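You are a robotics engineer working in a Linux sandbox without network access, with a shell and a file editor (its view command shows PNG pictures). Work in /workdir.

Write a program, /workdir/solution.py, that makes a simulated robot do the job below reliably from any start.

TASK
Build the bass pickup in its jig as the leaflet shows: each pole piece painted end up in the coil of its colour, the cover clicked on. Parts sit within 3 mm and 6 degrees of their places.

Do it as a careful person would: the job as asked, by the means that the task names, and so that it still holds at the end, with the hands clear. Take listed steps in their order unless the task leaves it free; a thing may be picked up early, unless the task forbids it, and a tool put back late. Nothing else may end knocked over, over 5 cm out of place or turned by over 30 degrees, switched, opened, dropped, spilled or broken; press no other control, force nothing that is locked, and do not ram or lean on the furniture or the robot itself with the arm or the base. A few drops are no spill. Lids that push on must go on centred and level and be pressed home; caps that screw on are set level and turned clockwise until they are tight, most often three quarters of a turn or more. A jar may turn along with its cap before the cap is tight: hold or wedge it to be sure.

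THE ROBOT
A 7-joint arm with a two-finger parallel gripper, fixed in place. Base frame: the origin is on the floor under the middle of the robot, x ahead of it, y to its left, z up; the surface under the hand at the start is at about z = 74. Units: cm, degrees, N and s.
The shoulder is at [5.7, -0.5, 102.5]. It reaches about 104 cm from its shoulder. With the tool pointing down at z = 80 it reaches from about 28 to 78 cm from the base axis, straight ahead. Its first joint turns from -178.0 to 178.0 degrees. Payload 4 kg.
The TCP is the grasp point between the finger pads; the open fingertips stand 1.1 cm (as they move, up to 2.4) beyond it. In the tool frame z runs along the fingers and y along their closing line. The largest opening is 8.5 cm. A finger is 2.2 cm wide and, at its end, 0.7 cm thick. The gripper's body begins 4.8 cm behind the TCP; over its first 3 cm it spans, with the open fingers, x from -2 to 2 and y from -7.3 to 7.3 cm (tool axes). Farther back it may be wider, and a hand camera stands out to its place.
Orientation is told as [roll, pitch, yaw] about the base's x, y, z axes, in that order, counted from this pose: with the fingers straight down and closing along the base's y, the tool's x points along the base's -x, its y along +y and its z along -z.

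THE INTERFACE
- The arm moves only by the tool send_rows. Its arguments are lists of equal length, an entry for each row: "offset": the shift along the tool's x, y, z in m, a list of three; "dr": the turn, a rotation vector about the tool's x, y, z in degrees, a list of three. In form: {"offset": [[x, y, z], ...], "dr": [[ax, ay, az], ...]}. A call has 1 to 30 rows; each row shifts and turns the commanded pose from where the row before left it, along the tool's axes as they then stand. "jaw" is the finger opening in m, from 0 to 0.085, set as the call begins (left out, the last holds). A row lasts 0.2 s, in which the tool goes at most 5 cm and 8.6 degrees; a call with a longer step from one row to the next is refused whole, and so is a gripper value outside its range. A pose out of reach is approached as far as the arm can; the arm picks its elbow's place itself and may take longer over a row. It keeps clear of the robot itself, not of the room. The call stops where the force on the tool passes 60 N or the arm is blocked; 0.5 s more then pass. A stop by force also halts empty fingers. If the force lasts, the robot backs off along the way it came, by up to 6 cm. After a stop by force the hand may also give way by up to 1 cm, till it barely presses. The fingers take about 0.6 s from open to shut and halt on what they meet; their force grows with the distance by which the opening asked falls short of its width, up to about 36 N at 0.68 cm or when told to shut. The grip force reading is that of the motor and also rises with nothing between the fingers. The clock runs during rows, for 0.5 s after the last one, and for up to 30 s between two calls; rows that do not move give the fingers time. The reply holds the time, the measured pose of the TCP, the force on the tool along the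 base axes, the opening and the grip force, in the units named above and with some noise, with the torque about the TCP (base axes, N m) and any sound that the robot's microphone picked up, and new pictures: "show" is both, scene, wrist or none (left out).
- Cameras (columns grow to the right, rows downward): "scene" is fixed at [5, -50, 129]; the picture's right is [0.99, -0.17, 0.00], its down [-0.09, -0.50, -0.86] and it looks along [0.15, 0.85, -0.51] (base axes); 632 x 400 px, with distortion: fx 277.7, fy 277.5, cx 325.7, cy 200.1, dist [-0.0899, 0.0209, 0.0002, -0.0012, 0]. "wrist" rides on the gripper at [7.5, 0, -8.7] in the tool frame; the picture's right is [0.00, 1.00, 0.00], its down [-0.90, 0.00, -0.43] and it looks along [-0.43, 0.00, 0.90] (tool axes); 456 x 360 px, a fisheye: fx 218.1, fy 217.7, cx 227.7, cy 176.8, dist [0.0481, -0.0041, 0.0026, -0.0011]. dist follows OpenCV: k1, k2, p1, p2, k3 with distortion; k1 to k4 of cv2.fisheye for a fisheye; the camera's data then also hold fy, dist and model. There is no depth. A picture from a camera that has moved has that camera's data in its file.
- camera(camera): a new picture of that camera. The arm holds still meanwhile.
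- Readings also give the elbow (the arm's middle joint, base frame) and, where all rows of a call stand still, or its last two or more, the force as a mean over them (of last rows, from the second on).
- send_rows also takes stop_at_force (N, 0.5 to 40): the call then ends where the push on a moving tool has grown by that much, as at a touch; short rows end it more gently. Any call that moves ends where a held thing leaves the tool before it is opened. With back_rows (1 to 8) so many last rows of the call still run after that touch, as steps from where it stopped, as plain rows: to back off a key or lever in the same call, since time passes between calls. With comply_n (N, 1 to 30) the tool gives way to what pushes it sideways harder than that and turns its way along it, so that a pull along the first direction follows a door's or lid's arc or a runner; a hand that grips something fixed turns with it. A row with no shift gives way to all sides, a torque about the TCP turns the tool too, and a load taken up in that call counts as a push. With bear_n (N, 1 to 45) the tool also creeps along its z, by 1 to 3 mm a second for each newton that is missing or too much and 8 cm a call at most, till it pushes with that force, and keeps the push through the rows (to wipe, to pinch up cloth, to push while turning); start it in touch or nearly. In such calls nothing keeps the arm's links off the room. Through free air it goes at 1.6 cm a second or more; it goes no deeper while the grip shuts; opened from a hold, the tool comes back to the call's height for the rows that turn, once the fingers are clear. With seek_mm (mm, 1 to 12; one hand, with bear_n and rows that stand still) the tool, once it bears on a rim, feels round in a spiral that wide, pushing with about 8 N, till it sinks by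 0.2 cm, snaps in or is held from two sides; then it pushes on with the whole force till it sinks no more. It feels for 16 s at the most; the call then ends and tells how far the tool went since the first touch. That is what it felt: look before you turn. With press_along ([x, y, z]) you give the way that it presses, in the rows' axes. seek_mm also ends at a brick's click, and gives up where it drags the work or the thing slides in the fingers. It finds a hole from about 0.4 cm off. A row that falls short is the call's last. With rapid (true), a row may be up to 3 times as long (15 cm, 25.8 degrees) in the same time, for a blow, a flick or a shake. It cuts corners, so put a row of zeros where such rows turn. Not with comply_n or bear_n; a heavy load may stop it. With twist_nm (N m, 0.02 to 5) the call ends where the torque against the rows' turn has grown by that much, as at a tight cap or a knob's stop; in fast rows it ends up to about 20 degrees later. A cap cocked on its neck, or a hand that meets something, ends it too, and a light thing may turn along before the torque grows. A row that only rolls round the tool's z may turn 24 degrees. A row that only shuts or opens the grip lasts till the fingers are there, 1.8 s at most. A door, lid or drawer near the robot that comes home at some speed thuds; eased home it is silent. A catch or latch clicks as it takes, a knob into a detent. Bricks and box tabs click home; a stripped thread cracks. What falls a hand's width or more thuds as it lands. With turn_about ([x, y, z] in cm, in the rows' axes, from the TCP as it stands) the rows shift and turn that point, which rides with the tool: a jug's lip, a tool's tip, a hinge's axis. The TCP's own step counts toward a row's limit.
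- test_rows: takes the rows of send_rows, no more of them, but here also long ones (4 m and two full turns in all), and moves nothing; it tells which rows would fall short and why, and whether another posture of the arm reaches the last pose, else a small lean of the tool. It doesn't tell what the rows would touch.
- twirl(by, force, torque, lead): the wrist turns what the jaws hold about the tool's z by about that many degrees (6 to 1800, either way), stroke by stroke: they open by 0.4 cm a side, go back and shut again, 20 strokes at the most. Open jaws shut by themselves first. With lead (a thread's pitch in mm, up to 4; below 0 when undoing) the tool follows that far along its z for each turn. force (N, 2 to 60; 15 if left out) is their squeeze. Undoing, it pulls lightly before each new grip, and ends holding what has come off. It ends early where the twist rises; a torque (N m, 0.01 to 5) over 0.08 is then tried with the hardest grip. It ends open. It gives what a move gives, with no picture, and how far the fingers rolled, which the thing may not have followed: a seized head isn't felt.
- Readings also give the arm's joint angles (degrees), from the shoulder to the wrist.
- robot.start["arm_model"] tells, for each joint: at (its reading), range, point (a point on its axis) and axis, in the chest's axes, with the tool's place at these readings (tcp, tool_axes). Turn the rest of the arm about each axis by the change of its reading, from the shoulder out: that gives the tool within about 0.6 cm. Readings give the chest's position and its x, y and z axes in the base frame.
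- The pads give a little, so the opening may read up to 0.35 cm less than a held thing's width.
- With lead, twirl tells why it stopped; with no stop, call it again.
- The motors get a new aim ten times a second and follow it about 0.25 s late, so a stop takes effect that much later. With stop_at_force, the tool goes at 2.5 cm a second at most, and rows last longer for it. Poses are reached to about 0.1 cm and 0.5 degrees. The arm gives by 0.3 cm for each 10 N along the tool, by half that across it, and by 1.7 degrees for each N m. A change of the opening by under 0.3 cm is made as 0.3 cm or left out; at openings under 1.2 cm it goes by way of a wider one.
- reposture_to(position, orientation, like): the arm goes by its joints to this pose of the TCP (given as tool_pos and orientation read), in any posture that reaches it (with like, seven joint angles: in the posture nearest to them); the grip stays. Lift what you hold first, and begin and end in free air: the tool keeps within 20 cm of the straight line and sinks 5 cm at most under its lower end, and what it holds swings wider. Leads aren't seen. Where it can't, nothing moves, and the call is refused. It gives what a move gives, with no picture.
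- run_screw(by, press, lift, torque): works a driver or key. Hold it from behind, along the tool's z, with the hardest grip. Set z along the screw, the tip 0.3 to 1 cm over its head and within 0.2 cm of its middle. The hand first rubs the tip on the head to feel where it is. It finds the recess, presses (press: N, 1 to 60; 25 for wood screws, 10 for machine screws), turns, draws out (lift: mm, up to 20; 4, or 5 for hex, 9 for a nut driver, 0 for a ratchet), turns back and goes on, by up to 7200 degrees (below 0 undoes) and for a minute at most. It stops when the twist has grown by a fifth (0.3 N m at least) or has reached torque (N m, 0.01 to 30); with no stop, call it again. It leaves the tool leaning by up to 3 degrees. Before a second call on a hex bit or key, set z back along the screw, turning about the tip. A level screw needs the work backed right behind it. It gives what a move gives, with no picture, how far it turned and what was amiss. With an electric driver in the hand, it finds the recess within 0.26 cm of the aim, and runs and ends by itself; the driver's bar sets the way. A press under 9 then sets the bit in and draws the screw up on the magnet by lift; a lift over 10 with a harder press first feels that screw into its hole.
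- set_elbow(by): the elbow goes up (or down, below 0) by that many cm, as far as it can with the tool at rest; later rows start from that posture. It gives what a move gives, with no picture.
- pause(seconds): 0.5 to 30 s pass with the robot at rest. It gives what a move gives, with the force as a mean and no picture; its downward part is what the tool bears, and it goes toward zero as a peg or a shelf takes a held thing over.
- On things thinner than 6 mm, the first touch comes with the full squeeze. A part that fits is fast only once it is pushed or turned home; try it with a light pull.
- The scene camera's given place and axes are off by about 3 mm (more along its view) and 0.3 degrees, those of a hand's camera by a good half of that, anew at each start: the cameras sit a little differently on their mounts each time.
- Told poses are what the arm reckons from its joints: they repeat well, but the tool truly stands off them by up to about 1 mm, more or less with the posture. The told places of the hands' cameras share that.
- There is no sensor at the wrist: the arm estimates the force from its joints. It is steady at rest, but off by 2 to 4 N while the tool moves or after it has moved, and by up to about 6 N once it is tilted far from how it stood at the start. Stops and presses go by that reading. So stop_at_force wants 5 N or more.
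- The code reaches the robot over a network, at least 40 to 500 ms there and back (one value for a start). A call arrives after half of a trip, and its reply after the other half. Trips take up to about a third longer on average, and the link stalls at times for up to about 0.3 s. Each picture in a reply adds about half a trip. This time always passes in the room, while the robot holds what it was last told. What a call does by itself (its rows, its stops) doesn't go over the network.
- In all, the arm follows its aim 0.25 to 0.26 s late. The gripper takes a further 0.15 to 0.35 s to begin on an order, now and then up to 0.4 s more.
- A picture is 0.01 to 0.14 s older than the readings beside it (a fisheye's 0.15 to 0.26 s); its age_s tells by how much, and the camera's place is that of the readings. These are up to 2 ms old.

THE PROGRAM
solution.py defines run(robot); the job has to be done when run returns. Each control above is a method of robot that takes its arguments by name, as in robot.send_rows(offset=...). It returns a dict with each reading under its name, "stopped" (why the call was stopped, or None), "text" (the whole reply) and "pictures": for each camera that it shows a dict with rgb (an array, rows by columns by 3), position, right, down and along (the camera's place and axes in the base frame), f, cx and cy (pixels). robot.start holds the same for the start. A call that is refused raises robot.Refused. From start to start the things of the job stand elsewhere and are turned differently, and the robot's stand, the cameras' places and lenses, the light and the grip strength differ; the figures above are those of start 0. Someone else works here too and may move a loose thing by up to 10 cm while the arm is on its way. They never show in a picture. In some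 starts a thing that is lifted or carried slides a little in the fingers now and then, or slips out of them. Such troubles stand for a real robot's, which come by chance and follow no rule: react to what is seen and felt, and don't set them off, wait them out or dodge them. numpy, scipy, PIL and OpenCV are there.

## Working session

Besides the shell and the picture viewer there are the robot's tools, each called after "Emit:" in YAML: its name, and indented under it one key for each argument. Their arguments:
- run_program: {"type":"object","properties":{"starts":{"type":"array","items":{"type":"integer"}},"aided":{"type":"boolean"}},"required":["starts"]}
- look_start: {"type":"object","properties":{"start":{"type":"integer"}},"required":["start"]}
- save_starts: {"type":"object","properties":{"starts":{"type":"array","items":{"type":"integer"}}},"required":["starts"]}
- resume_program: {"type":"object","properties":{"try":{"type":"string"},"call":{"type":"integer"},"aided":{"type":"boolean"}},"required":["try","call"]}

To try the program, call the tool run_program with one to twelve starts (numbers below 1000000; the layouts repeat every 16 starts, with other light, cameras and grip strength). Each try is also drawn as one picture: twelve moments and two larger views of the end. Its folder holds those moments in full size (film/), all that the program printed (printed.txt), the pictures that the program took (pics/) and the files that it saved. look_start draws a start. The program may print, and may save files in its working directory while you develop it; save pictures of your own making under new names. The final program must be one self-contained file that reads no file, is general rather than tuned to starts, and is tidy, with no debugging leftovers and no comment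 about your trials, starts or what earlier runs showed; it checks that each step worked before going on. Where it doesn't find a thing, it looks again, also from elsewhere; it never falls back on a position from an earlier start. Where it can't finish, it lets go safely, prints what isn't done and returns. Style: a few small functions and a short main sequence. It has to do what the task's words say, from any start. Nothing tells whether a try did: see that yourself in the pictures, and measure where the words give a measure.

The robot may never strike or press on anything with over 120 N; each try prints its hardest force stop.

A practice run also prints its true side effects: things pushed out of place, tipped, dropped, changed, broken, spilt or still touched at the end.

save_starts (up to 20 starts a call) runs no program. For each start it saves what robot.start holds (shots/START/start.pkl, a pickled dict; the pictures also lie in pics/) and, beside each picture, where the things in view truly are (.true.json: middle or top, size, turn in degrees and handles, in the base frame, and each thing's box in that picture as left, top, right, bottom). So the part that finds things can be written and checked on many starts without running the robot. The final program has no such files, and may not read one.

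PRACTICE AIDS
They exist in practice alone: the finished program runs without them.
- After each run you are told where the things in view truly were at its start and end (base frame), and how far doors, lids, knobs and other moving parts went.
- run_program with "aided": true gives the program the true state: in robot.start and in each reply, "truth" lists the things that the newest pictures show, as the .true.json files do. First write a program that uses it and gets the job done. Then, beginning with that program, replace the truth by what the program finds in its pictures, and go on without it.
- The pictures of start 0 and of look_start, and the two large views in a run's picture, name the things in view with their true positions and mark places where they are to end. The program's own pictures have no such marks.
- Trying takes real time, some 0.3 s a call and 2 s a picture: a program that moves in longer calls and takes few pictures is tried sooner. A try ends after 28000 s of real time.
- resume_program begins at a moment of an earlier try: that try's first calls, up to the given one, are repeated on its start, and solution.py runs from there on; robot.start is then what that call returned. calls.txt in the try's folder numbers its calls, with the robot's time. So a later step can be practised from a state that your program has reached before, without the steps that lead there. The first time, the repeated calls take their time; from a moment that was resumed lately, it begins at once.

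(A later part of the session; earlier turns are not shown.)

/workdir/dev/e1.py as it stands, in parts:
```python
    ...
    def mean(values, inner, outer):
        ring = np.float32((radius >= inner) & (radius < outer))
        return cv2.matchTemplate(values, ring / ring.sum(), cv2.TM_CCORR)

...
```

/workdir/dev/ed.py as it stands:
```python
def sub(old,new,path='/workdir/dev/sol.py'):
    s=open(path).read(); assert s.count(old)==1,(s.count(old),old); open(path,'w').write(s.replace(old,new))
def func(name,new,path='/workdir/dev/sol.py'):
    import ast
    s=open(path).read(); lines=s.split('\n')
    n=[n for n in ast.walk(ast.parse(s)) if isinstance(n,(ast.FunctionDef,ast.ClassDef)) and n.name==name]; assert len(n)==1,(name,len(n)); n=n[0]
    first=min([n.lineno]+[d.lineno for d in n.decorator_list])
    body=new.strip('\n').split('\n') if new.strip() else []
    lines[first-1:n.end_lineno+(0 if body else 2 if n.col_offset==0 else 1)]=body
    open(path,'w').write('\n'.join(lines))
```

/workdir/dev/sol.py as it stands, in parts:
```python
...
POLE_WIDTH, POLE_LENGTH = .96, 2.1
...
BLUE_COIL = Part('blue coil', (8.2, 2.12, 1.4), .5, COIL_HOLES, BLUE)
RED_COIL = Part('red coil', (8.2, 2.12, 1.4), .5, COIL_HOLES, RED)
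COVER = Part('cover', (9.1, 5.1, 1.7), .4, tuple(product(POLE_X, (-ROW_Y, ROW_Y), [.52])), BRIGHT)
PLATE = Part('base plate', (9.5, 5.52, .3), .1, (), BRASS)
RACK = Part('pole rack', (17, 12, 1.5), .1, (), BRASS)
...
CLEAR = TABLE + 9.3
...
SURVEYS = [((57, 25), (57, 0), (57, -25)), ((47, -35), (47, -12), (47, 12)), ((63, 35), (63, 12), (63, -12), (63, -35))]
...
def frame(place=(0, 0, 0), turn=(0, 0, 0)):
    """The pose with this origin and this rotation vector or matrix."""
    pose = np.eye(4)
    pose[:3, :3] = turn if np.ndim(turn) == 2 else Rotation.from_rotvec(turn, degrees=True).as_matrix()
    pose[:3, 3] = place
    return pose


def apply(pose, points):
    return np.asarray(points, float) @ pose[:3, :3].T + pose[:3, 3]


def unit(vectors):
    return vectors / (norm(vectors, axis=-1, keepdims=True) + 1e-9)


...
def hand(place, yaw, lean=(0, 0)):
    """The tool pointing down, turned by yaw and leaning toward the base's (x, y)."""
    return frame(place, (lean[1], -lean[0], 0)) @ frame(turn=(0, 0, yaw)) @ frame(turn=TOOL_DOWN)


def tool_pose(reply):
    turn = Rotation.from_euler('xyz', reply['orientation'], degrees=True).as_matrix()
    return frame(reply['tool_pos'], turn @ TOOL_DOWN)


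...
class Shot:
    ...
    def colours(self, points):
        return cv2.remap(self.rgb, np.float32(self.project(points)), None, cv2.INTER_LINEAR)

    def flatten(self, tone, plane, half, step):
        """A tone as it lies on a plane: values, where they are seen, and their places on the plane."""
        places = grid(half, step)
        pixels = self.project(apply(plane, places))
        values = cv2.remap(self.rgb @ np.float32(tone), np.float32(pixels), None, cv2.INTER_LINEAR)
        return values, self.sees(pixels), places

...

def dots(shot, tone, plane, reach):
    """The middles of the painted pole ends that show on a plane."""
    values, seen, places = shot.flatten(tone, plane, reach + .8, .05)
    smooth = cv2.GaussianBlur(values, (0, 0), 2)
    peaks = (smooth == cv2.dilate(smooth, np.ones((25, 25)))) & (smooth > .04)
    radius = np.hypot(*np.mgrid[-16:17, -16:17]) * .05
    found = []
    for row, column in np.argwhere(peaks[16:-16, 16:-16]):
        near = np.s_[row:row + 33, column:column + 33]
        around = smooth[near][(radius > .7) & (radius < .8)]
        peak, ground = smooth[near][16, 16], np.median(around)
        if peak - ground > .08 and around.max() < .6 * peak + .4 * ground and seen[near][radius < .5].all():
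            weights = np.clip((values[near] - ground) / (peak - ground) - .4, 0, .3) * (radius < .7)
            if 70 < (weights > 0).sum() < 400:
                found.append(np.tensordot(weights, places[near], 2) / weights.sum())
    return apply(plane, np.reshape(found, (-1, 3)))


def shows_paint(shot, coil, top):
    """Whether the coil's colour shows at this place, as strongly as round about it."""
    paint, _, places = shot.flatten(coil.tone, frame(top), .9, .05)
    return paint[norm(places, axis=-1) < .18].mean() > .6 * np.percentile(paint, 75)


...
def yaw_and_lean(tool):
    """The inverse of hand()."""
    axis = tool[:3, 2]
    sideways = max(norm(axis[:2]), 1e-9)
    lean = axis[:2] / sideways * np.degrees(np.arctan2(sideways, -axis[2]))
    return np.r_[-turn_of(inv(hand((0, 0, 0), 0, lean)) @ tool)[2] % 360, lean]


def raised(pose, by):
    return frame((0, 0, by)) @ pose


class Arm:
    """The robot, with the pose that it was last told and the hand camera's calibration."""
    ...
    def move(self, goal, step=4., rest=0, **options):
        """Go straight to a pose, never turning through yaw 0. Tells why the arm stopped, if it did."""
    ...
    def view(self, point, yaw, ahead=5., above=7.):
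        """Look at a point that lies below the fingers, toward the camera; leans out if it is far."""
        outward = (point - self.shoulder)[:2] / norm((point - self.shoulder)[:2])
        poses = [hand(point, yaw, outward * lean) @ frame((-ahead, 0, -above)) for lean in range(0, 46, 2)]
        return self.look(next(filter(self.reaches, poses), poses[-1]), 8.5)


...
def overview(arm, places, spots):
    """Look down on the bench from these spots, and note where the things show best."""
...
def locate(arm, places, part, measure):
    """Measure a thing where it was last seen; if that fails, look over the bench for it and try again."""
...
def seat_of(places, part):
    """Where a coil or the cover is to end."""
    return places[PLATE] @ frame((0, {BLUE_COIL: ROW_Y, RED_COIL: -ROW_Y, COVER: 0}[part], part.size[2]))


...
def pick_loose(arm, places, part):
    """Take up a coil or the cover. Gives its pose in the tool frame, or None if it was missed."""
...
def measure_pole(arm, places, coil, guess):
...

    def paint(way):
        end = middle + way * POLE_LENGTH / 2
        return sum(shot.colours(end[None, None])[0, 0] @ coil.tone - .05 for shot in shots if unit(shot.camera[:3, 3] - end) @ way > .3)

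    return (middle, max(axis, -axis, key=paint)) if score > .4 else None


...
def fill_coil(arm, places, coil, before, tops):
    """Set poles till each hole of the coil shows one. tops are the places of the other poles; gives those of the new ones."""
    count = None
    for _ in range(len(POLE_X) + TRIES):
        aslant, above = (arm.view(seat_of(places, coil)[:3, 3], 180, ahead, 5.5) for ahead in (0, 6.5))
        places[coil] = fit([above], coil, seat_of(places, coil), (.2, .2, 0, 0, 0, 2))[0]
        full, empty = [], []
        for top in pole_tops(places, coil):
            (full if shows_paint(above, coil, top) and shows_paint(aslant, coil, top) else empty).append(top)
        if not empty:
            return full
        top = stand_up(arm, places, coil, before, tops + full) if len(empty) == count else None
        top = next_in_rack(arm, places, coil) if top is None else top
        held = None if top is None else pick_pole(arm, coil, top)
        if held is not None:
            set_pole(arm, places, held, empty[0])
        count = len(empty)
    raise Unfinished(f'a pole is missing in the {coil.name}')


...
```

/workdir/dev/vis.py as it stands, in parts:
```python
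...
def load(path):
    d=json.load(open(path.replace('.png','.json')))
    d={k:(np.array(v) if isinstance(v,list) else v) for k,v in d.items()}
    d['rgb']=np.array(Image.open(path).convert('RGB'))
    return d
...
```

```bash
cd /workdir/dev; python3 brief.py 49 50 600 | grep -v "close_on  -> True *$" | cut -c1-250 | head -70
```

```text
60 jaws<close_on<pick_pole 63.1 17.66 78.56 w 0.97   | close_on  -> True ; pick_pole blue coil -> (-0.05 0.00 1.66 yaw 0.0 tilt 0.2)
63 set_pole<fill_coil 67.24 0.83 83.21 w 0.0 injected drop  |  [blueP [64.5, 14.0, 76.0] 174 t90]
64 jaws<let_go<set_pole 67.24 0.83 83.21 w 1.01   | 
84 look<view<measure_pole 64.44 15.9 82.99 w 8.53   | measure_pole blue coil -> [64.5, 14.03, 75.99] [0.06, 1.0, 0.01] ; best_grip pole -> (64.50 14.03 78.15 yaw -3.5 tilt 0.0) 3.21
95 jaws<let_go<set_down 52.48 8.55 76.6 w 3.0   |  [blueP [52.5, 8.6, 74.5] 177 t90]
114 look<view<measure_pole 52.78 10.65 81.48 w 8.53   | measure_pole blue coil -> [52.5, 8.57, 74.51] [0.01, 1.0, 0.04]
123 jaws<let_go<set_down 52.53 6.6 77.02 w 1.81   |  [blueP [52.6, 8.5, 75.1] -107 t2]
142 look<view<measure_pole 52.58 10.52 81.48 w 8.53   | measure_pole blue coil -> [52.63, 8.56, 75.07] [-0.03, 0.04, 1.0] ; stand_up blue coil -> [52.63, 8.56, 76.1]
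147 jaws<close_on<pick_pole 52.56 8.58 77.78 w 0.92   | close_on  -> True ; pick_pole blue coil -> (0.02 0.00 1.68 yaw 0.0 tilt 0.1)
152 insert<set_pole<fill_coi 67.14 0.91 81.57 w 0.92   | insert  -> True [blueP [67.2, 0.9, 78.8] -106 t1]
153 jaws<let_go<set_pole 67.14 0.91 81.57 w 1.81   |  [blueP [67.2, 0.9, 77.9] -105 t0] [cover [73.4, -17.7, 75.6] -30 t0]
161 jaws<close_on<pick_pole 63.39 21.65 78.53 w 0.97   | close_on  -> True ; pick_pole blue coil -> (0.02 0.00 1.63 yaw 0.1 tilt 0.3) [redP [69.1, 17.2, 75.8] -95 t0] [blueP [63.5, 21.7, 75.8] -95 t0]
164 set_pole<fill_coil 67.11 -1.06 83.18 w 0.0 injected drop  |  [blueP [64.7, 15.6, 76.0] 177 t90]
165 jaws<let_go<set_pole 67.11 -1.05 83.17 w 1.01   | 
185 look<view<measure_pole 64.67 17.62 82.98 w 8.48   | measure_pole blue coil -> [64.66, 15.53, 76.01] [0.02, 1.0, -0.02] ; best_grip pole -> (64.66 15.53 78.20 yaw -91.3 tilt 0.0) 2.06
196 jaws<let_go<set_down 52.49 8.52 76.72 w 1.91   |  [blueP [52.2, 8.5, 74.5] 180 t90]
215 look<view<measure_pole 52.33 10.63 81.45 w 8.53   | measure_pole blue coil -> [52.13, 8.53, 74.54] [0.02, 1.0, -0.06]
224 jaws<let_go<set_down 52.5 6.57 76.98 w 1.81   |  [blueP [52.1, 8.5, 81.3] -179 t90] [blue coil [67.2, -2.0, 77.6] -90 t0]
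243 look<view<measure_pole 52.7 10.37 81.52 w 8.53   | measure_pole blue coil -> [52.58, 8.51, 75.07] [-0.01, -0.01, 1.0] ; stand_up blue coil -> [52.58, 8.51, 76.1]
248 jaws<close_on<pick_pole 52.57 8.51 77.79 w 0.92   | close_on  -> True ; pick_pole blue coil -> (-0.02 0.00 1.69 yaw 0.2 tilt 0.1)
251 set_pole<fill_coil 67.21 -1.01 83.23 w 0.0 injected drop  |  [blueP [59.2, 3.8, 74.5] -114 t90]
252 jaws<let_go<set_pole 67.21 -1.01 83.23 w 1.01   | 
272 look<view<measure_pole 59.01 5.87 81.46 w 8.53   | measure_pole blue coil -> [59.08, 3.78, 74.48] [0.93, -0.38, 0.0] ; best_grip pole -> (58.62 3.97 76.66 yaw -22.0 tilt 0.0) 1.56
283 jaws<let_go<set_down 52.49 8.98 76.66 w 1.91   |  [blueP [59.2, 3.8, 81.1] -113 t90]
302 look<view<measure_pole 52.84 10.64 81.55 w 8.53   | measure_pole blue coil -> [52.56, 8.4, 74.46] [-0.01, -1.0, 0.02]
313 jaws<let_go<set_down 52.49 10.45 76.97 w 1.89   |  [blueP [52.3, 8.4, 75.0] 124 t0] [red coil [64.9, -2.0, 77.6] 89 t0]
332 look<view<measure_pole 52.32 10.43 81.5 w 8.53   | measure_pole blue coil -> [52.27, 8.48, 75.08] [0.02, -0.02, 1.0] ; stand_up blue coil -> [52.27, 8.48, 76.1]
337 jaws<close_on<pick_pole 52.29 8.55 77.74 w 0.97   | close_on  -> True ; pick_pole blue coil -> (-0.07 0.00 1.64 yaw -0.0 tilt 0.3)
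340 set_pole<fill_coil 67.23 -0.98 83.22 w 0.0 injected drop  |  [blueP [56.0, 18.0, 74.5] 105 t90]
341 jaws<let_go<set_pole 67.23 -0.98 83.22 w 1.01   | 
361 look<view<measure_pole 56.12 19.54 81.47 w 8.53   | measure_pole blue coil -> [55.98, 18.06, 74.52] [0.96, 0.28, -0.03] ; best_grip pole -> (55.98 18.06 76.72 yaw 16.4 tilt 0.0) 2.06
372 jaws<let_go<set_down 52.48 8.47 76.7 w 1.81   |  [blueP [52.5, 8.5, 74.5] -1 t90]
391 look<view<measure_pole 52.77 10.77 81.51 w 8.48   | measure_pole blue coil -> [52.52, 8.55, 74.49] [0.02, -1.0, 0.02]
402 jaws<let_go<set_down 52.49 10.51 76.96 w 1.81   |  [blueP [52.6, 8.6, 76.9] 2 t90]
421 look<view<measure_pole 52.31 10.37 81.5 w 8.48   | measure_pole blue coil -> [52.41, 8.45, 75.07] [0.04, -0.01, 1.0] ; stand_up blue coil -> [52.41, 8.45, 76.1]
426 jaws<close_on<pick_pole 52.37 8.48 77.73 w 0.92   | close_on  -> True ; pick_pole blue coil -> (-0.04 0.00 1.63 yaw 0.0 tilt 0.1)
431 insert<set_pole<fill_coi 67.16 -1.07 81.55 w 0.92   | insert  -> True [blueP [67.2, -1.0, 78.9] -76 t1]
432 jaws<let_go<set_pole 67.13 -1.04 81.66 w 1.81   |  [blueP [67.2, -1.0, 77.9] -75 t0]
440 jaws<close_on<pick_pole 63.82 25.65 78.58 w 0.97   | close_on  -> True ; pick_pole blue coil -> (-0.01 0.00 1.68 yaw 0.0 tilt 0.2)
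445 insert<set_pole<fill_coi 67.11 -3.0 81.58 w 0.97   | insert  -> True [redP [67.2, -3.0, 78.9] -96 t0] [blueP [68.7, 13.2, 75.8] -95 t0] [cover [73.4, -17.7, 75.6] -30 t0]
446 jaws<let_go<set_pole 67.11 -3.0 81.59 w 1.89   |  [redP [67.1, -3.0, 77.9] -108 t0]
459 look<view<measure_pole 67.23 -1.03 85.84 w 8.53   | measure_pole blue coil -> [67.75, -3.25, 79.59] [-0.09, 0.18, 0.98] ; best_grip pole -> (67.75 -3.25 82.26 yaw -63.7 tilt 0.0) 2.06
464 close_on<move_pole<stand 67.79 -3.35 84.71 w 2.08   | close_on  -> False
474 look<view<measure_pole 67.22 -1.07 85.76 w 8.53   | measure_pole blue coil -> [66.49, -3.33, 79.61] [0.01, 0.53, 0.85] ; best_grip pole -> (66.49 -3.33 82.29 yaw -91.5 tilt 0.0) 2.06
479 close_on<move_pole<stand 66.51 -3.31 84.74 w 2.08   | close_on  -> False
489 look<view<measure_pole 67.23 -1.02 85.76 w 8.53   | measure_pole blue coil -> [67.67, -3.28, 79.59] [-0.2, 0.11, 0.97] ; best_grip pole -> (67.67 -3.28 82.26 yaw -29.3 tilt 0.0) 2.06
494 close_on<move_pole<stand 67.67 -3.29 84.68 w 1.99   | close_on  -> False
504 look<view<measure_pole 67.2 -1.05 85.78 w 8.53   | measure_pole blue coil -> [67.67, -3.23, 79.62] [-0.17, 0.19, 0.97] ; best_grip pole -> (67.67 -3.23 82.29 yaw -49.6 tilt 0.0) 2.06
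509 close_on<move_pole<stand 67.6 -3.23 84.82 w 1.99   | close_on  -> False
519 look<view<measure_pole 67.23 -1.03 85.87 w 8.48   | measure_pole blue coil -> [67.64, -3.3, 79.61] [-0.1, 0.23, 0.97] ; best_grip pole -> (67.64 -3.30 82.29 yaw -66.7 tilt 0.0) 2.06
524 close_on<move_pole<stand 67.67 -3.29 84.55 w 1.99   | close_on  -> False ; stand_up blue coil -> None
529 jaws<close_on<pick_pole 68.65 13.13 78.6 w 0.97   | close_on  -> True ; pick_pole blue coil -> (-0.02 0.00 1.70 yaw -0.2 tilt 0.2)
534 insert<set_pole<fill_coi 67.27 -2.97 82.79 w 0.97 row 8: the force on the tool c  |  [blueP [67.3, -2.9, 80.0] -96 t0]
535 insert<set_pole<fill_coi 67.19 -2.97 82.72 w 0.92   | insert  -> False
538 insert<set_pole<fill_coi 67.18 -2.89 82.75 w 0.92 row 8: the force on the tool c  |  [blueP [67.1, -2.8, 80.2] -104 t3] [blue coil [67.1, -2.0, 77.6] -90 t0]
539 insert<set_pole<fill_coi 67.04 -2.82 82.71 w 0.92   | insert  -> False
544 jaws<let_go<set_down 52.4 8.49 77.51 w 1.81   |  [blueP [52.5, 8.6, 75.1] -105 t2]
565 look<view<measure_pole 52.45 10.52 81.43 w 8.53   | measure_pole blue coil -> [52.4, 8.62, 75.04] [0.01, 0.01, 1.0] ; stand_up blue coil -> [52.4, 8.62, 76.1]
570 jaws<close_on<pick_pole 52.38 8.6 77.83 w 0.92   | close_on  -> True ; pick_pole blue coil -> (-0.02 0.00 1.73 yaw 0.0 tilt 0.1)
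575 insert<set_pole<fill_coi 67.14 -2.95 82.79 w 0.92 row 8: the force on the tool c  | 
576 insert<set_pole<fill_coi 67.06 -3.0 82.75 w 0.92   | insert  -> False
579 insert<set_pole<fill_coi 67.1 -2.87 82.78 w 0.92 row 8: the force on the tool c  | 
580 insert<set_pole<fill_coi 67.02 -2.91 82.72 w 0.92   | insert  -> False
584 set_down<set_pole<fill_c 52.15 8.31 77.76 w 0.92 row 8: the force on the tool c  |  [blueP [52.1, 8.3, 80.3] -105 t0]
585 jaws<let_go<set_down 52.15 8.31 77.76 w 1.81   | 
```

```bash
cd /workdir/dev; python3 - <<'EOF'
from ed import *
sub('''def dots(shot, tone, plane, reach):
    """The middles of the painted pole ends that show on a plane."""
''','''def paint(shot, tone, point):
    """Above 0 where the point shows red or blue paint, as the tone asks; below 0 for bare metal."""
    colour = shot.colours(point[None, None])[0, 0]
    return colour[np.argmax(tone)] / (colour.sum() + .01) - .4


def dots(shot, tone, plane, reach):
    """The middles of the painted pole ends that show on a plane."""
''')
sub("    return apply(plane, np.reshape(found, (-1, 3)))\n","    return [dot for dot in apply(plane, np.reshape(found, (-1, 3))) if paint(shot, tone, dot) > 0]\n")
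sub('''    def paint(way):
        end = middle + way * POLE_LENGTH / 2
        return sum(shot.colours(end[None, None])[0, 0] @ coil.tone - .05 for shot in shots if unit(shot.camera[:3, 3] - end) @ way > .3)

    return (middle, max(axis, -axis, key=paint)) if score > .4 else None
''','''    def painted(way):
        end = middle + way * POLE_LENGTH / 2
        return sum(paint(shot, coil.tone, end) for shot in shots if unit(shot.camera[:3, 3] - end) @ way > .3)

    return (middle, max(axis, -axis, key=painted)) if score > .4 else None
''')
func('shows_paint','''
def shows_end(shot, coil, top):
    """Whether the coil's colour shows at this place about as strongly as round it, as it does not in an empty hole."""
    values, _, places = shot.flatten(coil.tone, frame(top), .9, .05)
    return values[norm(places, axis=-1) < .18].mean() > .6 * np.percentile(values, 75)
''')
sub("shows_paint(above, coil, top) and shows_paint(aslant, coil, top)","shows_end(above, coil, top) and shows_end(aslant, coil, top)")
EOF
grep -h "fit_pole" ../runs/017_*/trace.txt | awk '{print $NF}' | sort | tr '\n' ' '
cat > cdrop.py <<'EOF'


def run(robot):
    arm, places = Arm(robot), {}
    rng = np.random.default_rng(int(robot.start['pictures']['wrist']['rgb'].sum()))
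    overview(arm, places, SURVEYS[0])
    locate(arm, places, RACK, measure_rack)
    locate(arm, places, PLATE, measure_plate)
    pickle.dump((arm.white, arm.mount, {p.name: T for p, T in places.items()}), open('state.pkl', 'wb'))
    for part in (COVER, BLUE_COIL, RED_COIL):
        held = None
        for _ in range(3):
            if held is None: held = pick_loose(arm, places, part)
        if held is None: continue
        seat = seat_of(places, part); seat = seat @ frame(turn=(0, 0, 0 if (seat @ inv(held))[1, 0] < 0 else 180))
        goal = raised(seat, 2.3) @ inv(held); goal[2, 3] = CLEAR
        arm.move(raised(arm.aim, CLEAR - arm.aim[2, 3]))
        f = rng.uniform(.1, .7) if part is not COVER else rng.uniform(0, .3)
        a, b = (np.r_[p[:3, 3], yaw_and_lean(p)] for p in (arm.aim, goal)); m = a + f * (b - a)
        arm.move(hand(m[:3], m[3], m[4:]))
        arm.move(goal, jaw=min(arm.opening / 100 + .025, .085))
        drop_view(arm, m[:3] * (1, 1, 0) + (0, 0, 77))
def drop_view(arm, p):
    for d in (-4, 4): arm.view(p + (0, 2 + d, 0), 180, 6, 8)
import pickle
EOF
cd ..; (cat dev/sol.py dev/cdrop.py dev/trace.py; echo "_INJECT={};_CAP={}") > solution.py
```

```text
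-0.01] -0.02] -0.02] -0.03] -0.04] -0.06] -0.0] -0.86] -0.96] -0.97] -0.97] -0.98] -0.99] -0.9] -1.0] -1.0] -1.0] -1.0] -1.0] -1.0] -1.0] 0.01] 0.02] 0.02] 0.0] 0.85] 0.93] 0.94] 0.97] 1.0] 1.0] 1.0] 1.0] 
```

Emit:
run_program:
  starts: [50,51,52,54,55,60]
  aided: true

```text
start 50: the program ran to its end; ended at 115 s after 48 calls; force stops 0; side effects: none; picture: runs/018_start50/film.png
truly, at the start (base frame, cm): red pickup coil middle [54.9, -8.6, 75.1], turned -140.0 degrees; blue pickup coil middle [73.0, -16.9, 75.5], turned 139.0 degrees; pickup cover middle [66.0, -9.3, 75.5], turned 179.0 degrees; pole rack middle [66.0, 24.0, 74.7], turned -90.0 degrees; pickup base plate middle [66.0, 3.0, 77.2], turned -90.0 degrees; pickup jig middle [66.0, 3.0, 75.6], turned -90.0 degrees; t-shirt middle [64.8, 50.5, 75.1], its own corners (two of the hem, then the upper outer ends) [[80.5, 55.0, 74.9], [80.5, 45.8, 75.0], [70.3, 40.5, 75.0], [70.3, 60.6, 75.0]], the middle of its top edge [83.1, 50.5, 74.2], 29% lying open
truly, at the end (base frame, cm): red pickup coil middle [62.0, -0.4, 77.6], turned 120.0 degrees; red tipped pole piece middle [63.0, 30.0, 75.8], turned -90.0 degrees; red tipped pole piece middle [63.0, 18.0, 75.8], turned -90.0 degrees; red tipped pole piece middle [69.0, 26.0, 75.8], turned -90.0 degrees; red tipped pole piece middle [69.0, 22.0, 75.8], turned -90.0 degrees; blue pickup coil middle [71.6, -11.1, 76.6], turned 126.0 degrees; blue tipped pole piece middle [63.0, 26.0, 75.8], turned -90.0 degrees; blue tipped pole piece middle [63.0, 22.0, 75.8], turned -90.0 degrees; blue tipped pole piece middle [69.0, 30.0, 75.8], turned -90.0 degrees; blue tipped pole piece middle [69.0, 18.0, 75.8], turned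 -90.0 degrees; pickup cover middle [64.6, -7.7, 76.2], turned -180.0 degrees; pickup base plate middle [66.0, 3.0, 77.2], turned -90.0 degrees; pickup jig middle [66.0, 3.0, 75.6], turned -90.0 degrees; pole rack middle [66.0, 24.0, 74.7], turned -90.0 degrees; coil board middle [66.0, -17.1, 74.4], turned -90.0 degrees; pickup leaflet middle [90.8, 4.4, 87.3], turned -95.0 degrees
seeks 0 sounds [] [] cpu 5

start 51: the program ran to its end; ended at 109 s after 46 calls; force stops 0; side effects: none; picture: runs/018_start51/film.png
truly, at the start (base frame, cm): red pickup coil middle [57.2, -8.8, 75.5], turned 115.0 degrees; blue pickup coil middle [66.5, -11.3, 75.5], turned -63.0 degrees; pickup cover middle [75.1, -7.4, 75.6], turned 72.0 degrees
truly, at the end (base frame, cm): red pickup coil middle [53.6, 0.8, 74.7], turned 104.0 degrees; red tipped pole piece middle [63.7, 36.1, 75.8], turned -94.0 degrees; red tipped pole piece middle [63.0, 24.1, 75.8], turned -94.0 degrees; red tipped pole piece middle [69.5, 31.7, 75.8], turned -94.0 degrees; red tipped pole piece middle [69.2, 27.7, 75.8], turned -94.0 degrees; blue pickup coil middle [67.2, 1.5, 79.5], turned -80.0 degrees; blue tipped pole piece middle [63.5, 32.1, 75.8], turned -94.0 degrees; blue tipped pole piece middle [63.2, 28.1, 75.8], turned -94.0 degrees; blue tipped pole piece middle [69.0, 23.7, 75.8], turned -94.0 degrees; pickup cover middle [68.6, 4.5, 78.0], turned 84.0 degrees; pickup base plate middle [66.0, 8.0, 77.2], turned -90.0 degrees; pickup jig middle [66.0, 8.0, 75.6], turned -90.0 degrees; coil board middle [66.0, -12.0, 74.4], turned -90.0 degrees; pole rack middle [66.3, 29.9, 74.7], turned -94.0 degrees; pickup leaflet middle [90.6, 10.3, 87.3], turned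 -88.0 degrees
seeks 0 sounds [] [] cpu 5

start 52: the program ran to its end; ended at 107 s after 48 calls; force stops 0; side effects: none; picture: runs/018_start52/film.png
truly, at the start (base frame, cm): red pickup coil middle [58.7, -30.0, 75.5], turned 125.0 degrees; red tipped pole piece middle [63.0, 20.0, 75.8], turned -90.0 degrees; red tipped pole piece middle [63.0, 8.0, 75.8], turned -90.0 degrees; blue pickup coil middle [54.4, -19.8, 75.3], turned -175.0 degrees; blue tipped pole piece middle [63.0, 16.0, 75.8], turned -90.0 degrees; blue tipped pole piece middle [63.0, 12.0, 75.8], turned -90.0 degrees; blue tipped pole piece middle [69.0, 20.0, 75.8], turned -90.0 degrees; pickup cover middle [71.3, -24.2, 75.6], turned 88.0 degrees; coil board middle [66.0, -27.0, 74.4], turned -90.0 degrees
truly, at the end (base frame, cm): red pickup coil middle [62.1, -21.2, 75.5], turned 124.0 degrees; red tipped pole piece middle [63.0, 20.0, 75.8], turned -90.0 degrees; red tipped pole piece middle [63.0, 8.0, 75.8], turned -90.0 degrees; blue pickup coil middle [62.0, -11.8, 77.5], turned 113.0 degrees; blue tipped pole piece middle [63.0, 16.0, 75.8], turned -90.0 degrees; blue tipped pole piece middle [63.0, 12.0, 75.8], turned -90.0 degrees; blue tipped pole piece middle [69.0, 20.0, 75.8], turned -90.0 degrees; pickup cover middle [69.5, -16.9, 76.9], turned 88.0 degrees; coil board middle [66.0, -27.0, 74.4], turned -90.0 degrees; pickup base plate middle [66.0, -7.0, 77.2], turned -90.0 degrees; pickup jig middle [66.0, -7.0, 75.6], turned -90.0 degrees; pickup leaflet middle [89.6, -15.1, 87.3], turned -92.0 degrees; pole rack middle [66.0, 14.0, 74.7], turned -90.0 degrees
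seeks 0 sounds [] [] cpu 5

start 54: the program crashed; ended at 44 s after 13 calls; force stops 0; side effects: none; picture: runs/018_start54/film.png
truly, at the start (base frame, cm): red pickup coil middle [63.5, -31.5, 75.5], turned -94.0 degrees; red tipped pole piece middle [68.0, 15.0, 75.8], turned -90.0 degrees; blue pickup coil middle [69.5, -32.5, 75.5], turned -86.0 degrees; pickup cover middle [77.4, -35.1, 75.6], turned 60.0 degrees
truly, at the end (base frame, cm): red pickup coil middle [63.5, -31.5, 75.5], turned -94.0 degrees; red tipped pole piece middle [68.0, 15.0, 75.8], turned -90.0 degrees; red tipped pole piece middle [68.0, 3.0, 75.8], turned -90.0 degrees; blue pickup coil middle [69.5, -32.5, 75.5], turned -86.0 degrees; pickup cover middle [77.4, -35.1, 75.6], turned 60.0 degrees; coil board middle [71.0, -32.0, 74.4], turned -90.0 degrees; pickup base plate middle [71.0, -12.0, 77.2], turned -90.0 degrees; pickup jig middle [71.0, -12.0, 75.6], turned -90.0 degrees; pickup leaflet middle [93.5, -10.2, 87.3], turned -90.0 degrees; pole rack middle [71.0, 9.0, 74.7], turned -90.0 degrees
seeks 0 sounds [] [] cpu 4
Traceback (most recent call last):
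  File "solution.py", line 901, in run
    try: _run(_Spy(robot))
         ~~~~^^^^^^^^^^^^^
  File "solution.py", line 834, in run
    if held is None: held = pick_loose(arm, places, part)
                            ~~~~~~~~~~^^^^^^^^^^^^^^^^^^^
  File "solution.py", line 865, in g
    r = f(*a, **k)
  File "solution.py", line 574, in pick_loose
    tool, opening = best_grip(arm, part, side_grips(part, pose), solids_in(places, part))
                    ~~~~~~~~~^^^^^^^^^^^^^^^^^^^^^^^^^^^^^^^^^^^^^^^^^^^^^^^^^^^^^^^^^^^^
  File "solution.py", line 865, in g
    r = f(*a, **k)
  File "solution.py", line 528, in best_grip
    raise Unfinished(f'the {part.name} is out of reach')
<run_path>.Unfinished: the cover is out of reach

start 55: the program ran to its end; ended at 117 s after 46 calls; force stops 0; side effects: none; picture: runs/018_start55/film.png
truly, at the start (base frame, cm): red pickup coil middle [53.5, -31.5, 75.5], turned -94.0 degrees; red tipped pole piece middle [58.0, 15.0, 75.8], turned -90.0 degrees; red tipped pole piece middle [58.0, 3.0, 75.8], turned -90.0 degrees; red tipped pole piece middle [64.0, 11.0, 75.8], turned -90.0 degrees; red tipped pole piece middle [64.0, 7.0, 75.8], turned -90.0 degrees; blue pickup coil middle [59.5, -32.5, 75.5], turned -86.0 degrees; blue tipped pole piece middle [58.0, 11.0, 75.8], turned -90.0 degrees; blue tipped pole piece middle [58.0, 7.0, 75.8], turned -90.0 degrees; blue tipped pole piece middle [64.0, 15.0, 75.8], turned -90.0 degrees; blue tipped pole piece middle [64.0, 3.0, 75.8], turned -90.0 degrees; pickup cover middle [67.0, -32.0, 75.6], turned -95.0 degrees; coil board middle [61.0, -32.0, 74.4], turned -90.0 degrees; pickup base plate middle [61.0, -12.0, 77.2], turned -90.0 degrees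; pickup jig middle [61.0, -12.0, 75.6], turned -90.0 degrees
truly, at the end (base frame, cm): red pickup coil middle [57.2, -21.3, 77.0], turned -59.0 degrees; red tipped pole piece middle [58.0, 15.0, 75.8], turned -90.0 degrees; red tipped pole piece middle [58.0, 3.0, 75.8], turned -90.0 degrees; red tipped pole piece middle [64.0, 11.0, 75.8], turned -90.0 degrees; red tipped pole piece middle [64.0, 7.0, 75.8], turned -90.0 degrees; blue pickup coil middle [60.7, -23.7, 76.4], turned -90.0 degrees; blue tipped pole piece middle [58.0, 11.0, 75.8], turned -90.0 degrees; blue tipped pole piece middle [58.0, 7.0, 75.8], turned -90.0 degrees; blue tipped pole piece middle [64.0, 15.0, 75.8], turned -90.0 degrees; blue tipped pole piece middle [64.0, 3.0, 75.8], turned -90.0 degrees; pickup cover middle [65.8, -29.2, 75.6], turned -95.0 degrees; pickup base plate middle [61.0, -12.0, 77.2], turned -90.0 degrees; pickup jig middle [61.0, -12.0, 75.6], turned -90.0 degrees; coil board middle [61.0, -32.0, 74.4], turned -90.0 degrees; pole rack middle [61.0, 9.0, 74.7], turned -90.0 degrees; pickup leaflet middle [84.8, -19.6, 87.3], turned -87.0 degrees
seeks 0 sounds [] [] cpu 5

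start 60: the program ran to its end; ended at 183 s after 93 calls; force stops 0; side effects: none; picture: runs/018_start60/film.png
truly, at the start (base frame, cm): red pickup coil middle [63.5, -26.5, 75.5], turned -94.0 degrees; blue pickup coil middle [69.5, -27.5, 75.5], turned -86.0 degrees; pickup cover middle [79.8, -25.2, 75.6], turned 95.0 degrees; pickup base plate middle [71.0, -7.0, 77.2], turned -90.0 degrees
truly, at the end (base frame, cm): red pickup coil middle [63.6, -26.2, 75.5], turned -95.0 degrees; blue pickup coil middle [69.5, -27.5, 75.5], turned -86.0 degrees; pickup cover middle [79.8, -25.2, 75.6], turned 95.0 degrees; coil board middle [71.0, -27.0, 74.4], turned -90.0 degrees; pickup base plate middle [71.0, -7.0, 77.2], turned -90.0 degrees; pickup jig middle [71.0, -7.0, 75.6], turned -90.0 degrees; pickup leaflet middle [96.0, -9.5, 87.3], turned -90.0 degrees; pole rack middle [71.0, 14.0, 74.7], turned -90.0 degrees
seeks 0 sounds [] [] cpu 9
```

```bash
cd /workdir/dev; python3 brief.py 60 9 100 | cut -c1-220 | head -24; python3 ev.py 60 12 30 | cut -c1-200
```

```text
13 look<view<measure_loose 70.12 -16.58 83.54 w 8.53   | best_grip cover -> (79.40 -25.04 77.72 yaw -84.7 tilt 11.7) 6.30
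19 close_on<pick_loose 66.89 -17.69 82.72 w 6.37   | close_on  -> False ; pick_loose cover -> None
23 look<view<measure_loose 68.64 -17.92 84.81 w 8.53   | best_grip cover -> (79.44 -24.94 77.70 yaw -84.7 tilt 11.5) 6.30
29 close_on<pick_loose 69.52 -18.36 81.68 w 6.4   | close_on  -> False ; pick_loose cover -> None
34 look<view<measure_loose 69.45 -18.02 83.91 w 8.48   | best_grip cover -> (79.42 -24.97 77.69 yaw -84.7 tilt 11.5) 6.30
40 close_on<pick_loose 70.33 -18.76 81.05 w 6.32   | close_on  -> False ; pick_loose cover -> None
44 look<view<measure_loose 62.31 -23.22 83.63 w 8.53   | best_grip blue coil -> (69.54 -27.51 77.83 yaw -85.3 tilt 2.0) 3.32
50 close_on<pick_loose 62.95 -23.11 80.9 w 3.41   | close_on  -> False ; pick_loose blue coil -> None [red coil [63.6, -26.1, 75.5] -96 t0]
54 look<view<measure_loose 64.0 -22.54 83.65 w 8.53   | best_grip blue coil -> (69.49 -27.34 78.23 yaw -85.5 tilt 2.4) 3.32
60 close_on<pick_loose 65.02 -22.5 81.28 w 3.41   | close_on  -> False ; pick_loose blue coil -> None
63 look<view<measure_loose 66.78 -21.7 83.88 w 8.53   | best_grip blue coil -> (69.49 -27.40 78.00 yaw -85.4 tilt 0.6) 3.32
65 look<pick_loose 67.33 -21.55 81.16 w 3.33   | pick_loose blue coil -> None
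69 look<view<measure_loose 66.98 -21.79 83.52 w 8.53   | best_grip red coil -> (63.70 -26.03 78.18 yaw -95.2 tilt 1.6) 3.32
75 close_on<pick_loose 65.29 -22.19 83.2 w 3.28   | close_on  -> False ; pick_loose red coil -> None
78 look<view<measure_loose 65.74 -22.67 85.73 w 8.53   | best_grip red coil -> (63.62 -25.94 78.32 yaw -94.7 tilt 2.7) 3.32
84 close_on<pick_loose 66.9 -15.96 84.62 w 3.41   | close_on  -> False ; pick_loose red coil -> None
87 look<view<measure_loose 68.41 -20.04 87.14 w 8.53   | best_grip red coil -> (63.67 -26.14 77.95 yaw -94.9 tilt 1.5) 3.32
93 close_on<pick_loose 66.06 -20.2 87.69 w 3.28   | close_on  -> False ; pick_loose red coil -> None
12 look<view<measure_loos  74.82 -14.95 83.3 | -1.4 5.0 145.9 F -1 -1 -2 w 8.53 t 42.7  
13 look<view<measure_loos P 70.12 -16.58 83.54 | -1.6 1.0 155.4 F -1 -1 -2 w 8.53 t 44.0  
      fit cover -> (79.78 -25.20 76.57 yaw 95.7 tilt 0.7) 0.93
      best_grip cover -> (79.40 -25.04 77.72 yaw -84.7 tilt 11.7) 6.30
14 look<pick_loose  70.6 -16.73 83.4 | -1.5 1.2 151.4 F -2 0 0 w 8.53 t 45.4  
15 look<pick_loose P 70.12 -17.04 80.38 | -1.5 1.3 151.4 F -1 0 -1 w 6.32 t 46.7  
      fit cover -> (79.75 -25.15 76.59 yaw 95.7 tilt 0.1) 0.99
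16 close_on<pick_loose  71.66 -17.07 79.5 | -2.0 2.3 145.1 F -1 0 -1 w 6.32 t 49.0  
17 jaws<close_on<pick_loo  71.67 -17.05 79.52 | -2.0 2.3 145.1 F -1 0 -1 w 0.0 t 51.4  
18 jaws<close_on<pick_loo  71.67 -17.06 79.52 | -2.0 2.3 145.1 F -1 0 -1 w 6.37 t 53.7  
19 close_on<pick_loose  66.89 -17.69 82.72 | -0.1 -0.5 167.5 F -2 1 0 w 6.37 t 55.3  
      pick_loose cover -> None
20 look<view<measure_loos  67.26 -17.42 85.69 | -0.1 -0.5 167.4 F -1 0 -1 w 6.37 t 56.2  
21 look<view<measure_loos  69.2 -17.32 85.46 | -0.2 0.8 -158.0 F 0 -1 -2 w 6.37 t 58.1  
22 look<view<measure_loos P 69.08 -17.36 84.8 | -0.2 0.8 -158.1 F 0 0 -1 w 8.53 t 59.4  
      search cover -> (79.98 -25.00 76.57 yaw 95.0 tilt 0.0)
      fit cover -> (79.85 -25.09 76.54 yaw 95.8 tilt 0.3) 0.98
23 look<view<measure_loos P 68.64 -17.92 84.81 | 0.2 -0.3 -159.1 F 0 0 -2 w 8.53 t 60.5  
      fit cover -> (79.83 -25.09 76.54 yaw 95.7 tilt 0.4) 0.99
      best_grip cover -> (79.44 -24.94 77.70 yaw -84.7 tilt 11.5) 6.30
24 look<pick_loose  69.67 -17.63 84.8 | 0.7 1.2 -168.8 F -2 0 0 w 8.53 t 62.2  
25 look<pick_loose P 69.55 -18.35 81.62 | 0.7 1.1 -168.7 F 0 0 0 w 6.32 t 63.6  
      fit cover -> (79.78 -25.11 76.58 yaw 95.7 tilt 0.4) 0.97
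26 close_on<pick_loose  73.93 -16.59 78.31 | -2.7 5.0 153.6 F -2 -1 2 w 6.37 t 68.5  
27 jaws<close_on<pick_loo  73.94 -16.62 78.2 | -2.9 5.3 153.1 F -1 0 -1 w 0.0 t 70.9  
28 jaws<close_on<pick_loo  73.93 -16.65 78.27 | -3.1 5.4 153.1 F 0 -1 1 w 6.4 t 73.2  
29 close_on<pick_loose  69.52 -18.36 81.68 | 0.9 1.4 -168.8 F 0 1 0 w 6.4 t 75.1  
      pick_loose cover -> None
30 look<view<measure_loos  69.73 -17.86 84.22 | 0.9 1.2 -168.4 F -1 -1 -1 w 6.4 t 76.1  
```

```bash
cd /workdir/dev; grep -E "^(9|10|11|12|13|14|16) " ../runs/018_start60/trace.txt | cut -c1-420; python3 - <<'EOF'
import pickle,glob,numpy as np
from sol import *
L=pickle.load(open('/workdir/runs/018_start60/log.pkl','rb'))
print(L[0]['chest position']); print(L[0]['arm_model'])
for i in (9,10,11,12,13): 
    T=tool_pose(L[i]); print(i,L[i]['joint angles'],L[i]['stopped'],norm(apply(T,(0,0,-30.95))-np.add(L[0]['chest position'],(6,0,0))).round(2))
print(L[11]['text'])
EOF
```

```text
9 look<view<measure_plate P [70.65, -0.21, 83.38] [-0.2, 0.1, 89.8] F [-0.2, 0.1, -0.8] w 8.53 t 37.2
10 look<view<measure_loose  [74.83, -14.88, 83.27] [-1.4, 5.0, 146.0] F [-0.7, 0.0, -0.3] w 8.53 t 40.2 out of reach, approached as far as the arm can: row 9 (row 9: joint 1 at its end (1 is at the shoulder); short
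11 look<view<measure_loose P [74.89, -14.78, 82.66] [-1.4, 5.0, 146.0] F [0.2, 0.4, -1.2] w 8.53 t 41.5
12 look<view<measure_loose  [74.82, -14.95, 83.3] [-1.4, 5.0, 145.9] F [-1.0, -0.9, -1.8] w 8.53 t 42.7
13 look<view<measure_loose P [70.12, -16.58, 83.54] [-1.6, 1.0, 155.4] F [-0.8, -0.6, -1.7] w 8.53 t 44.0 out of reach, approached as far as the arm can: row 3 (row 3: joint 1 at its end (1 is at the shoulder); short
14 look<pick_loose  [70.6, -16.73, 83.4] [-1.5, 1.2, 151.4] F [-1.7, 0.2, -0.2] w 8.53 t 45.4 out of reach, approached as far as the arm can: row 1 (row 1: joint 1 at its end (1 is at the shoulder); short
16 close_on<pick_loose  [71.66, -17.07, 79.5] [-2.0, 2.3, 145.1] F [-0.9, 0.5, -0.7] w 6.32 t 49.0 out of reach, approached as far as the arm can: row 7 (row 7: joint 1 at its end (1 is at the shoulder); short
[0.0, -0.01, 102.48]
{'at': [-136.83, -35.98, -78.49, 85.16, -35.92, 100.65, -126.62], 'range': [[-175.0, 175.0], [-126.0, 126.0], [-175.0, 175.0], [2.0, 145.0], [-175.0, 175.0], [-117.0, 117.0], [-175.0, 175.0]], 'point': [[6.0, 0.0, -12.84], [5.63, 0.39, 0.0], [14.21, 9.31, 17.02], [23.68, 18.02, 33.68], [36.37, 1.84, 37.17], [42.59, -6.5, 39.13], [42.63, -6.48, 22.39]], 'axis': [[0.0, 0.0, 1.0], [0.6841, -0.7294, 0.0], [-0.4285, -0.4019, -0.8092], [0.7149, 0.3969, -0.5757], [-0.5867, 0.7884, -0.1851], [0.8021, 0.5972, 0.0011], [-0.001, -0.0004, 1.0]], 'slides': [False, False, False, False, False, False, False], 'tcp': [42.64, -6.47, 8.18], 'tool_axes': [[-1.0, -0.0009, -0.001], [-0.0009, 1.0, 0.0004], [0.001, 0.0004, -1.0]]}
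9 [-159.4, -72.4, -103.3, 52.7, -68.0, 90.3, -60.1] None 65.62
10 [-175.2, -78.8, -89.8, 41.0, -84.4, 93.7, 2.7] None 68.62
11 [-175.1, -79.2, -90.0, 41.3, -84.5, 93.1, 2.8] None 68.56
12 [-175.3, -78.7, -89.9, 40.9, -84.2, 93.7, 2.6] None 68.63
13 [-175.0, -77.9, -89.8, 49.2, -82.8, 97.6, 20.0] None 66.64
time: 41.5
tool_pos: [74.89, -14.78, 82.66]
orientation: [-1.4, 5.0, 146.0]
ft_force: [0.2, 0.4, -1.2]
mean force: [0.21, 0.25, -1.27]
moment: [0.06, -0.27, 0.16]
width: 8.53
finger_force: 0.0
joint angles: [-175.1, -79.2, -90.0, 41.3, -84.5, 93.1, 2.8]
elbow: [47.2, 4.7, 109.68]
joints allow a turn about the tool's z of: [170.0, -170.0]
chest position: [0.0, -0.01, 102.48]
chest axes: [[1.0, 0.0, 0.0], [0.0, 1.0, 0.0], [0.0, 0.0, 1.0]]
```

```bash
cd /workdir/dev; python3 - <<'EOF'
import pickle,glob,numpy as np
for run in sorted(glob.glob('/workdir/runs/0[01]*_start*')):
    try: L=pickle.load(open(run+'/log.pkl','rb'))
    except Exception: continue
    if run[-11:-8] in('003','004','005','006','007','010','011','012') or 'start7' in run and '013' not in run: continue
    J=np.array([r['joint angles'] for r in L if 'joint angles' in r]); E=np.array([r['elbow'] for r in L if 'elbow' in r])
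    short=[i for i,r in enumerate(L) if 'out of reach' in r.get('text','')]
    print(run[-11:],J[0].round().astype(int).tolist(),'j1 %d..%d j3 %d..%d j6max %d j7 %d..%d'%(J[:,0].min(),J[:,0].max(),J[:,2].min(),J[:,2].max(),abs(J[:,5]).max(),J[3:,6].min(),J[3:,6].max()),'elbow z %.0f'%E[:,2].min(),short[:4])
L=pickle.load(open('/workdir/runs/018_start60/log.pkl','rb')); print([l for l in L[10]['text'].split('\n') if 'reach' in l], [k for k in L[10]])
EOF
```

```text
008_start16 [21, 14, -19, 80, 4, 87, 140] j1 -24..47 j3 -18..34 j6max 86 j7 -96..84 elbow z 117 []
008_start17 [50, 17, -1, 94, 0, 69, 129] j1 -10..60 j3 0..53 j6max 80 j7 -92..88 elbow z 119 []
008_start18 [55, 16, -2, 88, 0, 76, 124] j1 -11..59 j3 -1..54 j6max 83 j7 -99..85 elbow z 118 []
008_start19 [-7, 14, 34, 81, -8, 88, -140] j1 -38..35 j3 -13..33 j6max 87 j7 -116..62 elbow z 116 []
008_start20 [-33, 29, -63, 81, 26, 85, 151] j1 -45..27 j3 -62..13 j6max 84 j7 -103..67 elbow z 121 []
008_start21 [-3, 14, 30, 88, -7, 81, -146] j1 -41..31 j3 -16..30 j6max 83 j7 -112..68 elbow z 117 []
008_start22 [6, 15, 33, 87, -8, 80, -152] j1 -40..32 j3 -21..32 j6max 86 j7 -98..78 elbow z 115 []
008_start23 [-34, 23, -64, 84, 20, 86, 150] j1 -47..26 j3 -64..11 j6max 86 j7 -99..65 elbow z 121 []
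009_start24 [-26, 17, 22, 75, -6, 89, -134] j1 -47..29 j3 -30..21 j6max 88 j7 -114..58 elbow z 121 []
009_start25 [-46, 19, 2, 87, 0, 75, -132] j1 -59..21 j3 -51..1 j6max 74 j7 -121..47 elbow z 125 []
009_start26 [-6, 29, 34, 81, -16, 75, -138] j1 -42..29 j3 -28..34 j6max 86 j7 -107..64 elbow z 116 []
009_start27 [6, 16, -33, 83, 9, 84, 140] j1 -31..39 j3 -33..30 j6max 83 j7 -94..72 elbow z 126 []
009_start28 [14, 35, -27, 67, 15, 81, 142] j1 -25..46 j3 -26..34 j6max 81 j7 -96..84 elbow z 117 []
009_start29 [26, 26, -15, 72, 7, 83, 140] j1 -19..52 j3 -15..43 j6max 82 j7 -103..78 elbow z 119 []
009_start30 [46, 20, 0, 80, 0, 80, 133] j1 -17..59 j3 0..56 j6max 80 j7 -80..92 elbow z 124 []
009_start31 [-40, 23, -82, 86, 23, 90, 139] j1 -50..35 j3 -81..6 j6max 90 j7 -120..48 elbow z 124 []
/013_start7 [11, 18, 34, 80, -10, 85, -158] j1 -45..28 j3 -31..33 j6max 84 j7 -91..62 elbow z 118 []
014_start32 [-21, 27, 24, 75, -11, 80, -135] j1 -51..20 j3 -35..24 j6max 80 j7 -102..65 elbow z 118 []
014_start33 [-46, 47, -97, 90, 46, 95, 130] j1 -60..13 j3 -97..-13 j6max 95 j7 -116..49 elbow z 115 []
014_start34 [39, 26, -1, 72, 0, 82, 140] j1 -11..59 j3 -1..58 j6max 85 j7 -91..76 elbow z 115 []
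014_start35 [65, 18, 0, 89, 0, 73, 116] j1 -11..64 j3 0..55 j6max 94 j7 -101..71 elbow z 112 []
014_start36 [127, -41, 80, 84, 41, 101, 139] j1 106..175 j3 79..139 j6max 101 j7 -123..45 elbow z 111 []
014_start37 [14, 17, 36, 89, -10, 78, -157] j1 -43..29 j3 -20..35 j6max 84 j7 -108..64 elbow z 114 []
015_start39 [-34, 26, 18, 79, -8, 76, -127] j1 -57..17 j3 -47..18 j6max 75 j7 -102..53 elbow z 124 []
015_start40 [12, 14, 33, 90, -8, 78, -159] j1 -44..28 j3 -27..32 j6max 81 j7 -107..56 elbow z 117 []
015_start43 [-15, 17, 32, 78, -9, 88, -134] j1 -46..25 j3 -36..31 j6max 87 j7 -99..54 elbow z 126 []
015_start44 [-25, 24, -63, 89, 22, 80, 140] j1 -45..27 j3 -63..11 j6max 86 j7 -98..68 elbow z 115 []
015_start46 [-38, 22, 7, 83, -3, 75, -135] j1 -59..11 j3 -53..7 j6max 74 j7 -111..46 elbow z 124 []
016_start38 [41, 26, -2, 70, 1, 84, 138] j1 -21..58 j3 -1..50 j6max 93 j7 -79..90 elbow z 112 []
016_start41 [13, 23, 43, 90, -16, 74, -148] j1 -39..37 j3 -25..42 j6max 73 j7 -98..57 elbow z 125 []
016_start42 [-32, 31, -63, 78, 27, 88, 151] j1 -47..32 j3 -63..9 j6max 87 j7 -103..58 elbow z 120 []
016_start45 [44, 14, -2, 81, 0, 85, 134] j1 -15..60 j3 -2..52 j6max 84 j7 -93..73 elbow z 116 []
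016_start47 [19, 28, -19, 78, 9, 75, 142] j1 -38..59 j3 -19..43 j6max 76 j7 -99..70 elbow z 120 []
017_start48 [38, 14, -3, 80, 1, 86, 138] j1 -51..54 j3 -59..49 j6max 88 j7 -116..110 elbow z 109 []
017_start49 [-6, 30, -41, 66, 19, 91, 149] j1 -46..63 j3 -43..55 j6max 90 j7 -119..126 elbow z 111 []
018_start50 [14, 28, -26, 76, 12, 78, 139] j1 -26..45 j3 -26..35 j6max 81 j7 -97..67 elbow z 117 []
018_start51 [64, 17, -2, 81, 0, 82, 115] j1 -13..63 j3 -1..52 j6max 91 j7 -101..70 elbow z 113 []
018_start52 [-46, 16, 2, 94, 0, 71, -132] j1 -62..9 j3 -54..1 j6max 82 j7 -112..51 elbow z 117 []
018_start54 [-49, 18, 2, 91, 0, 71, -129] j1 -62..9 j3 -52..1 j6max 88 j7 -107..63 elbow z 115 []
018_start55 [-33, 14, 13, 82, -3, 84, -134] j1 -59..15 j3 -50..12 j6max 84 j7 -104..51 elbow z 118 []
018_start60 [-137, -36, -78, 85, -36, 101, -127] j1 -175..-120 j3 -135..-78 j6max 104 j7 -77..175 elbow z 106 [10, 13, 14, 16]
['out of reach, approached as far as the arm can: row 9 (row 9: joint 1 at its end (1 is at the shoulder); short by 1.8 cm and 6.0 degrees)'] ['stopped', 'text', 'time', 'tool_pos', 'orientation', 'ft_force', 'moment', 'width', 'finger_force', 'joint angles', 'elbow', 'out of reach, approached as far as the arm can', "joints allow a turn about the tool's z of", 'chest position', 'chest axes', 'truth', 'pictures', 'tag']
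```

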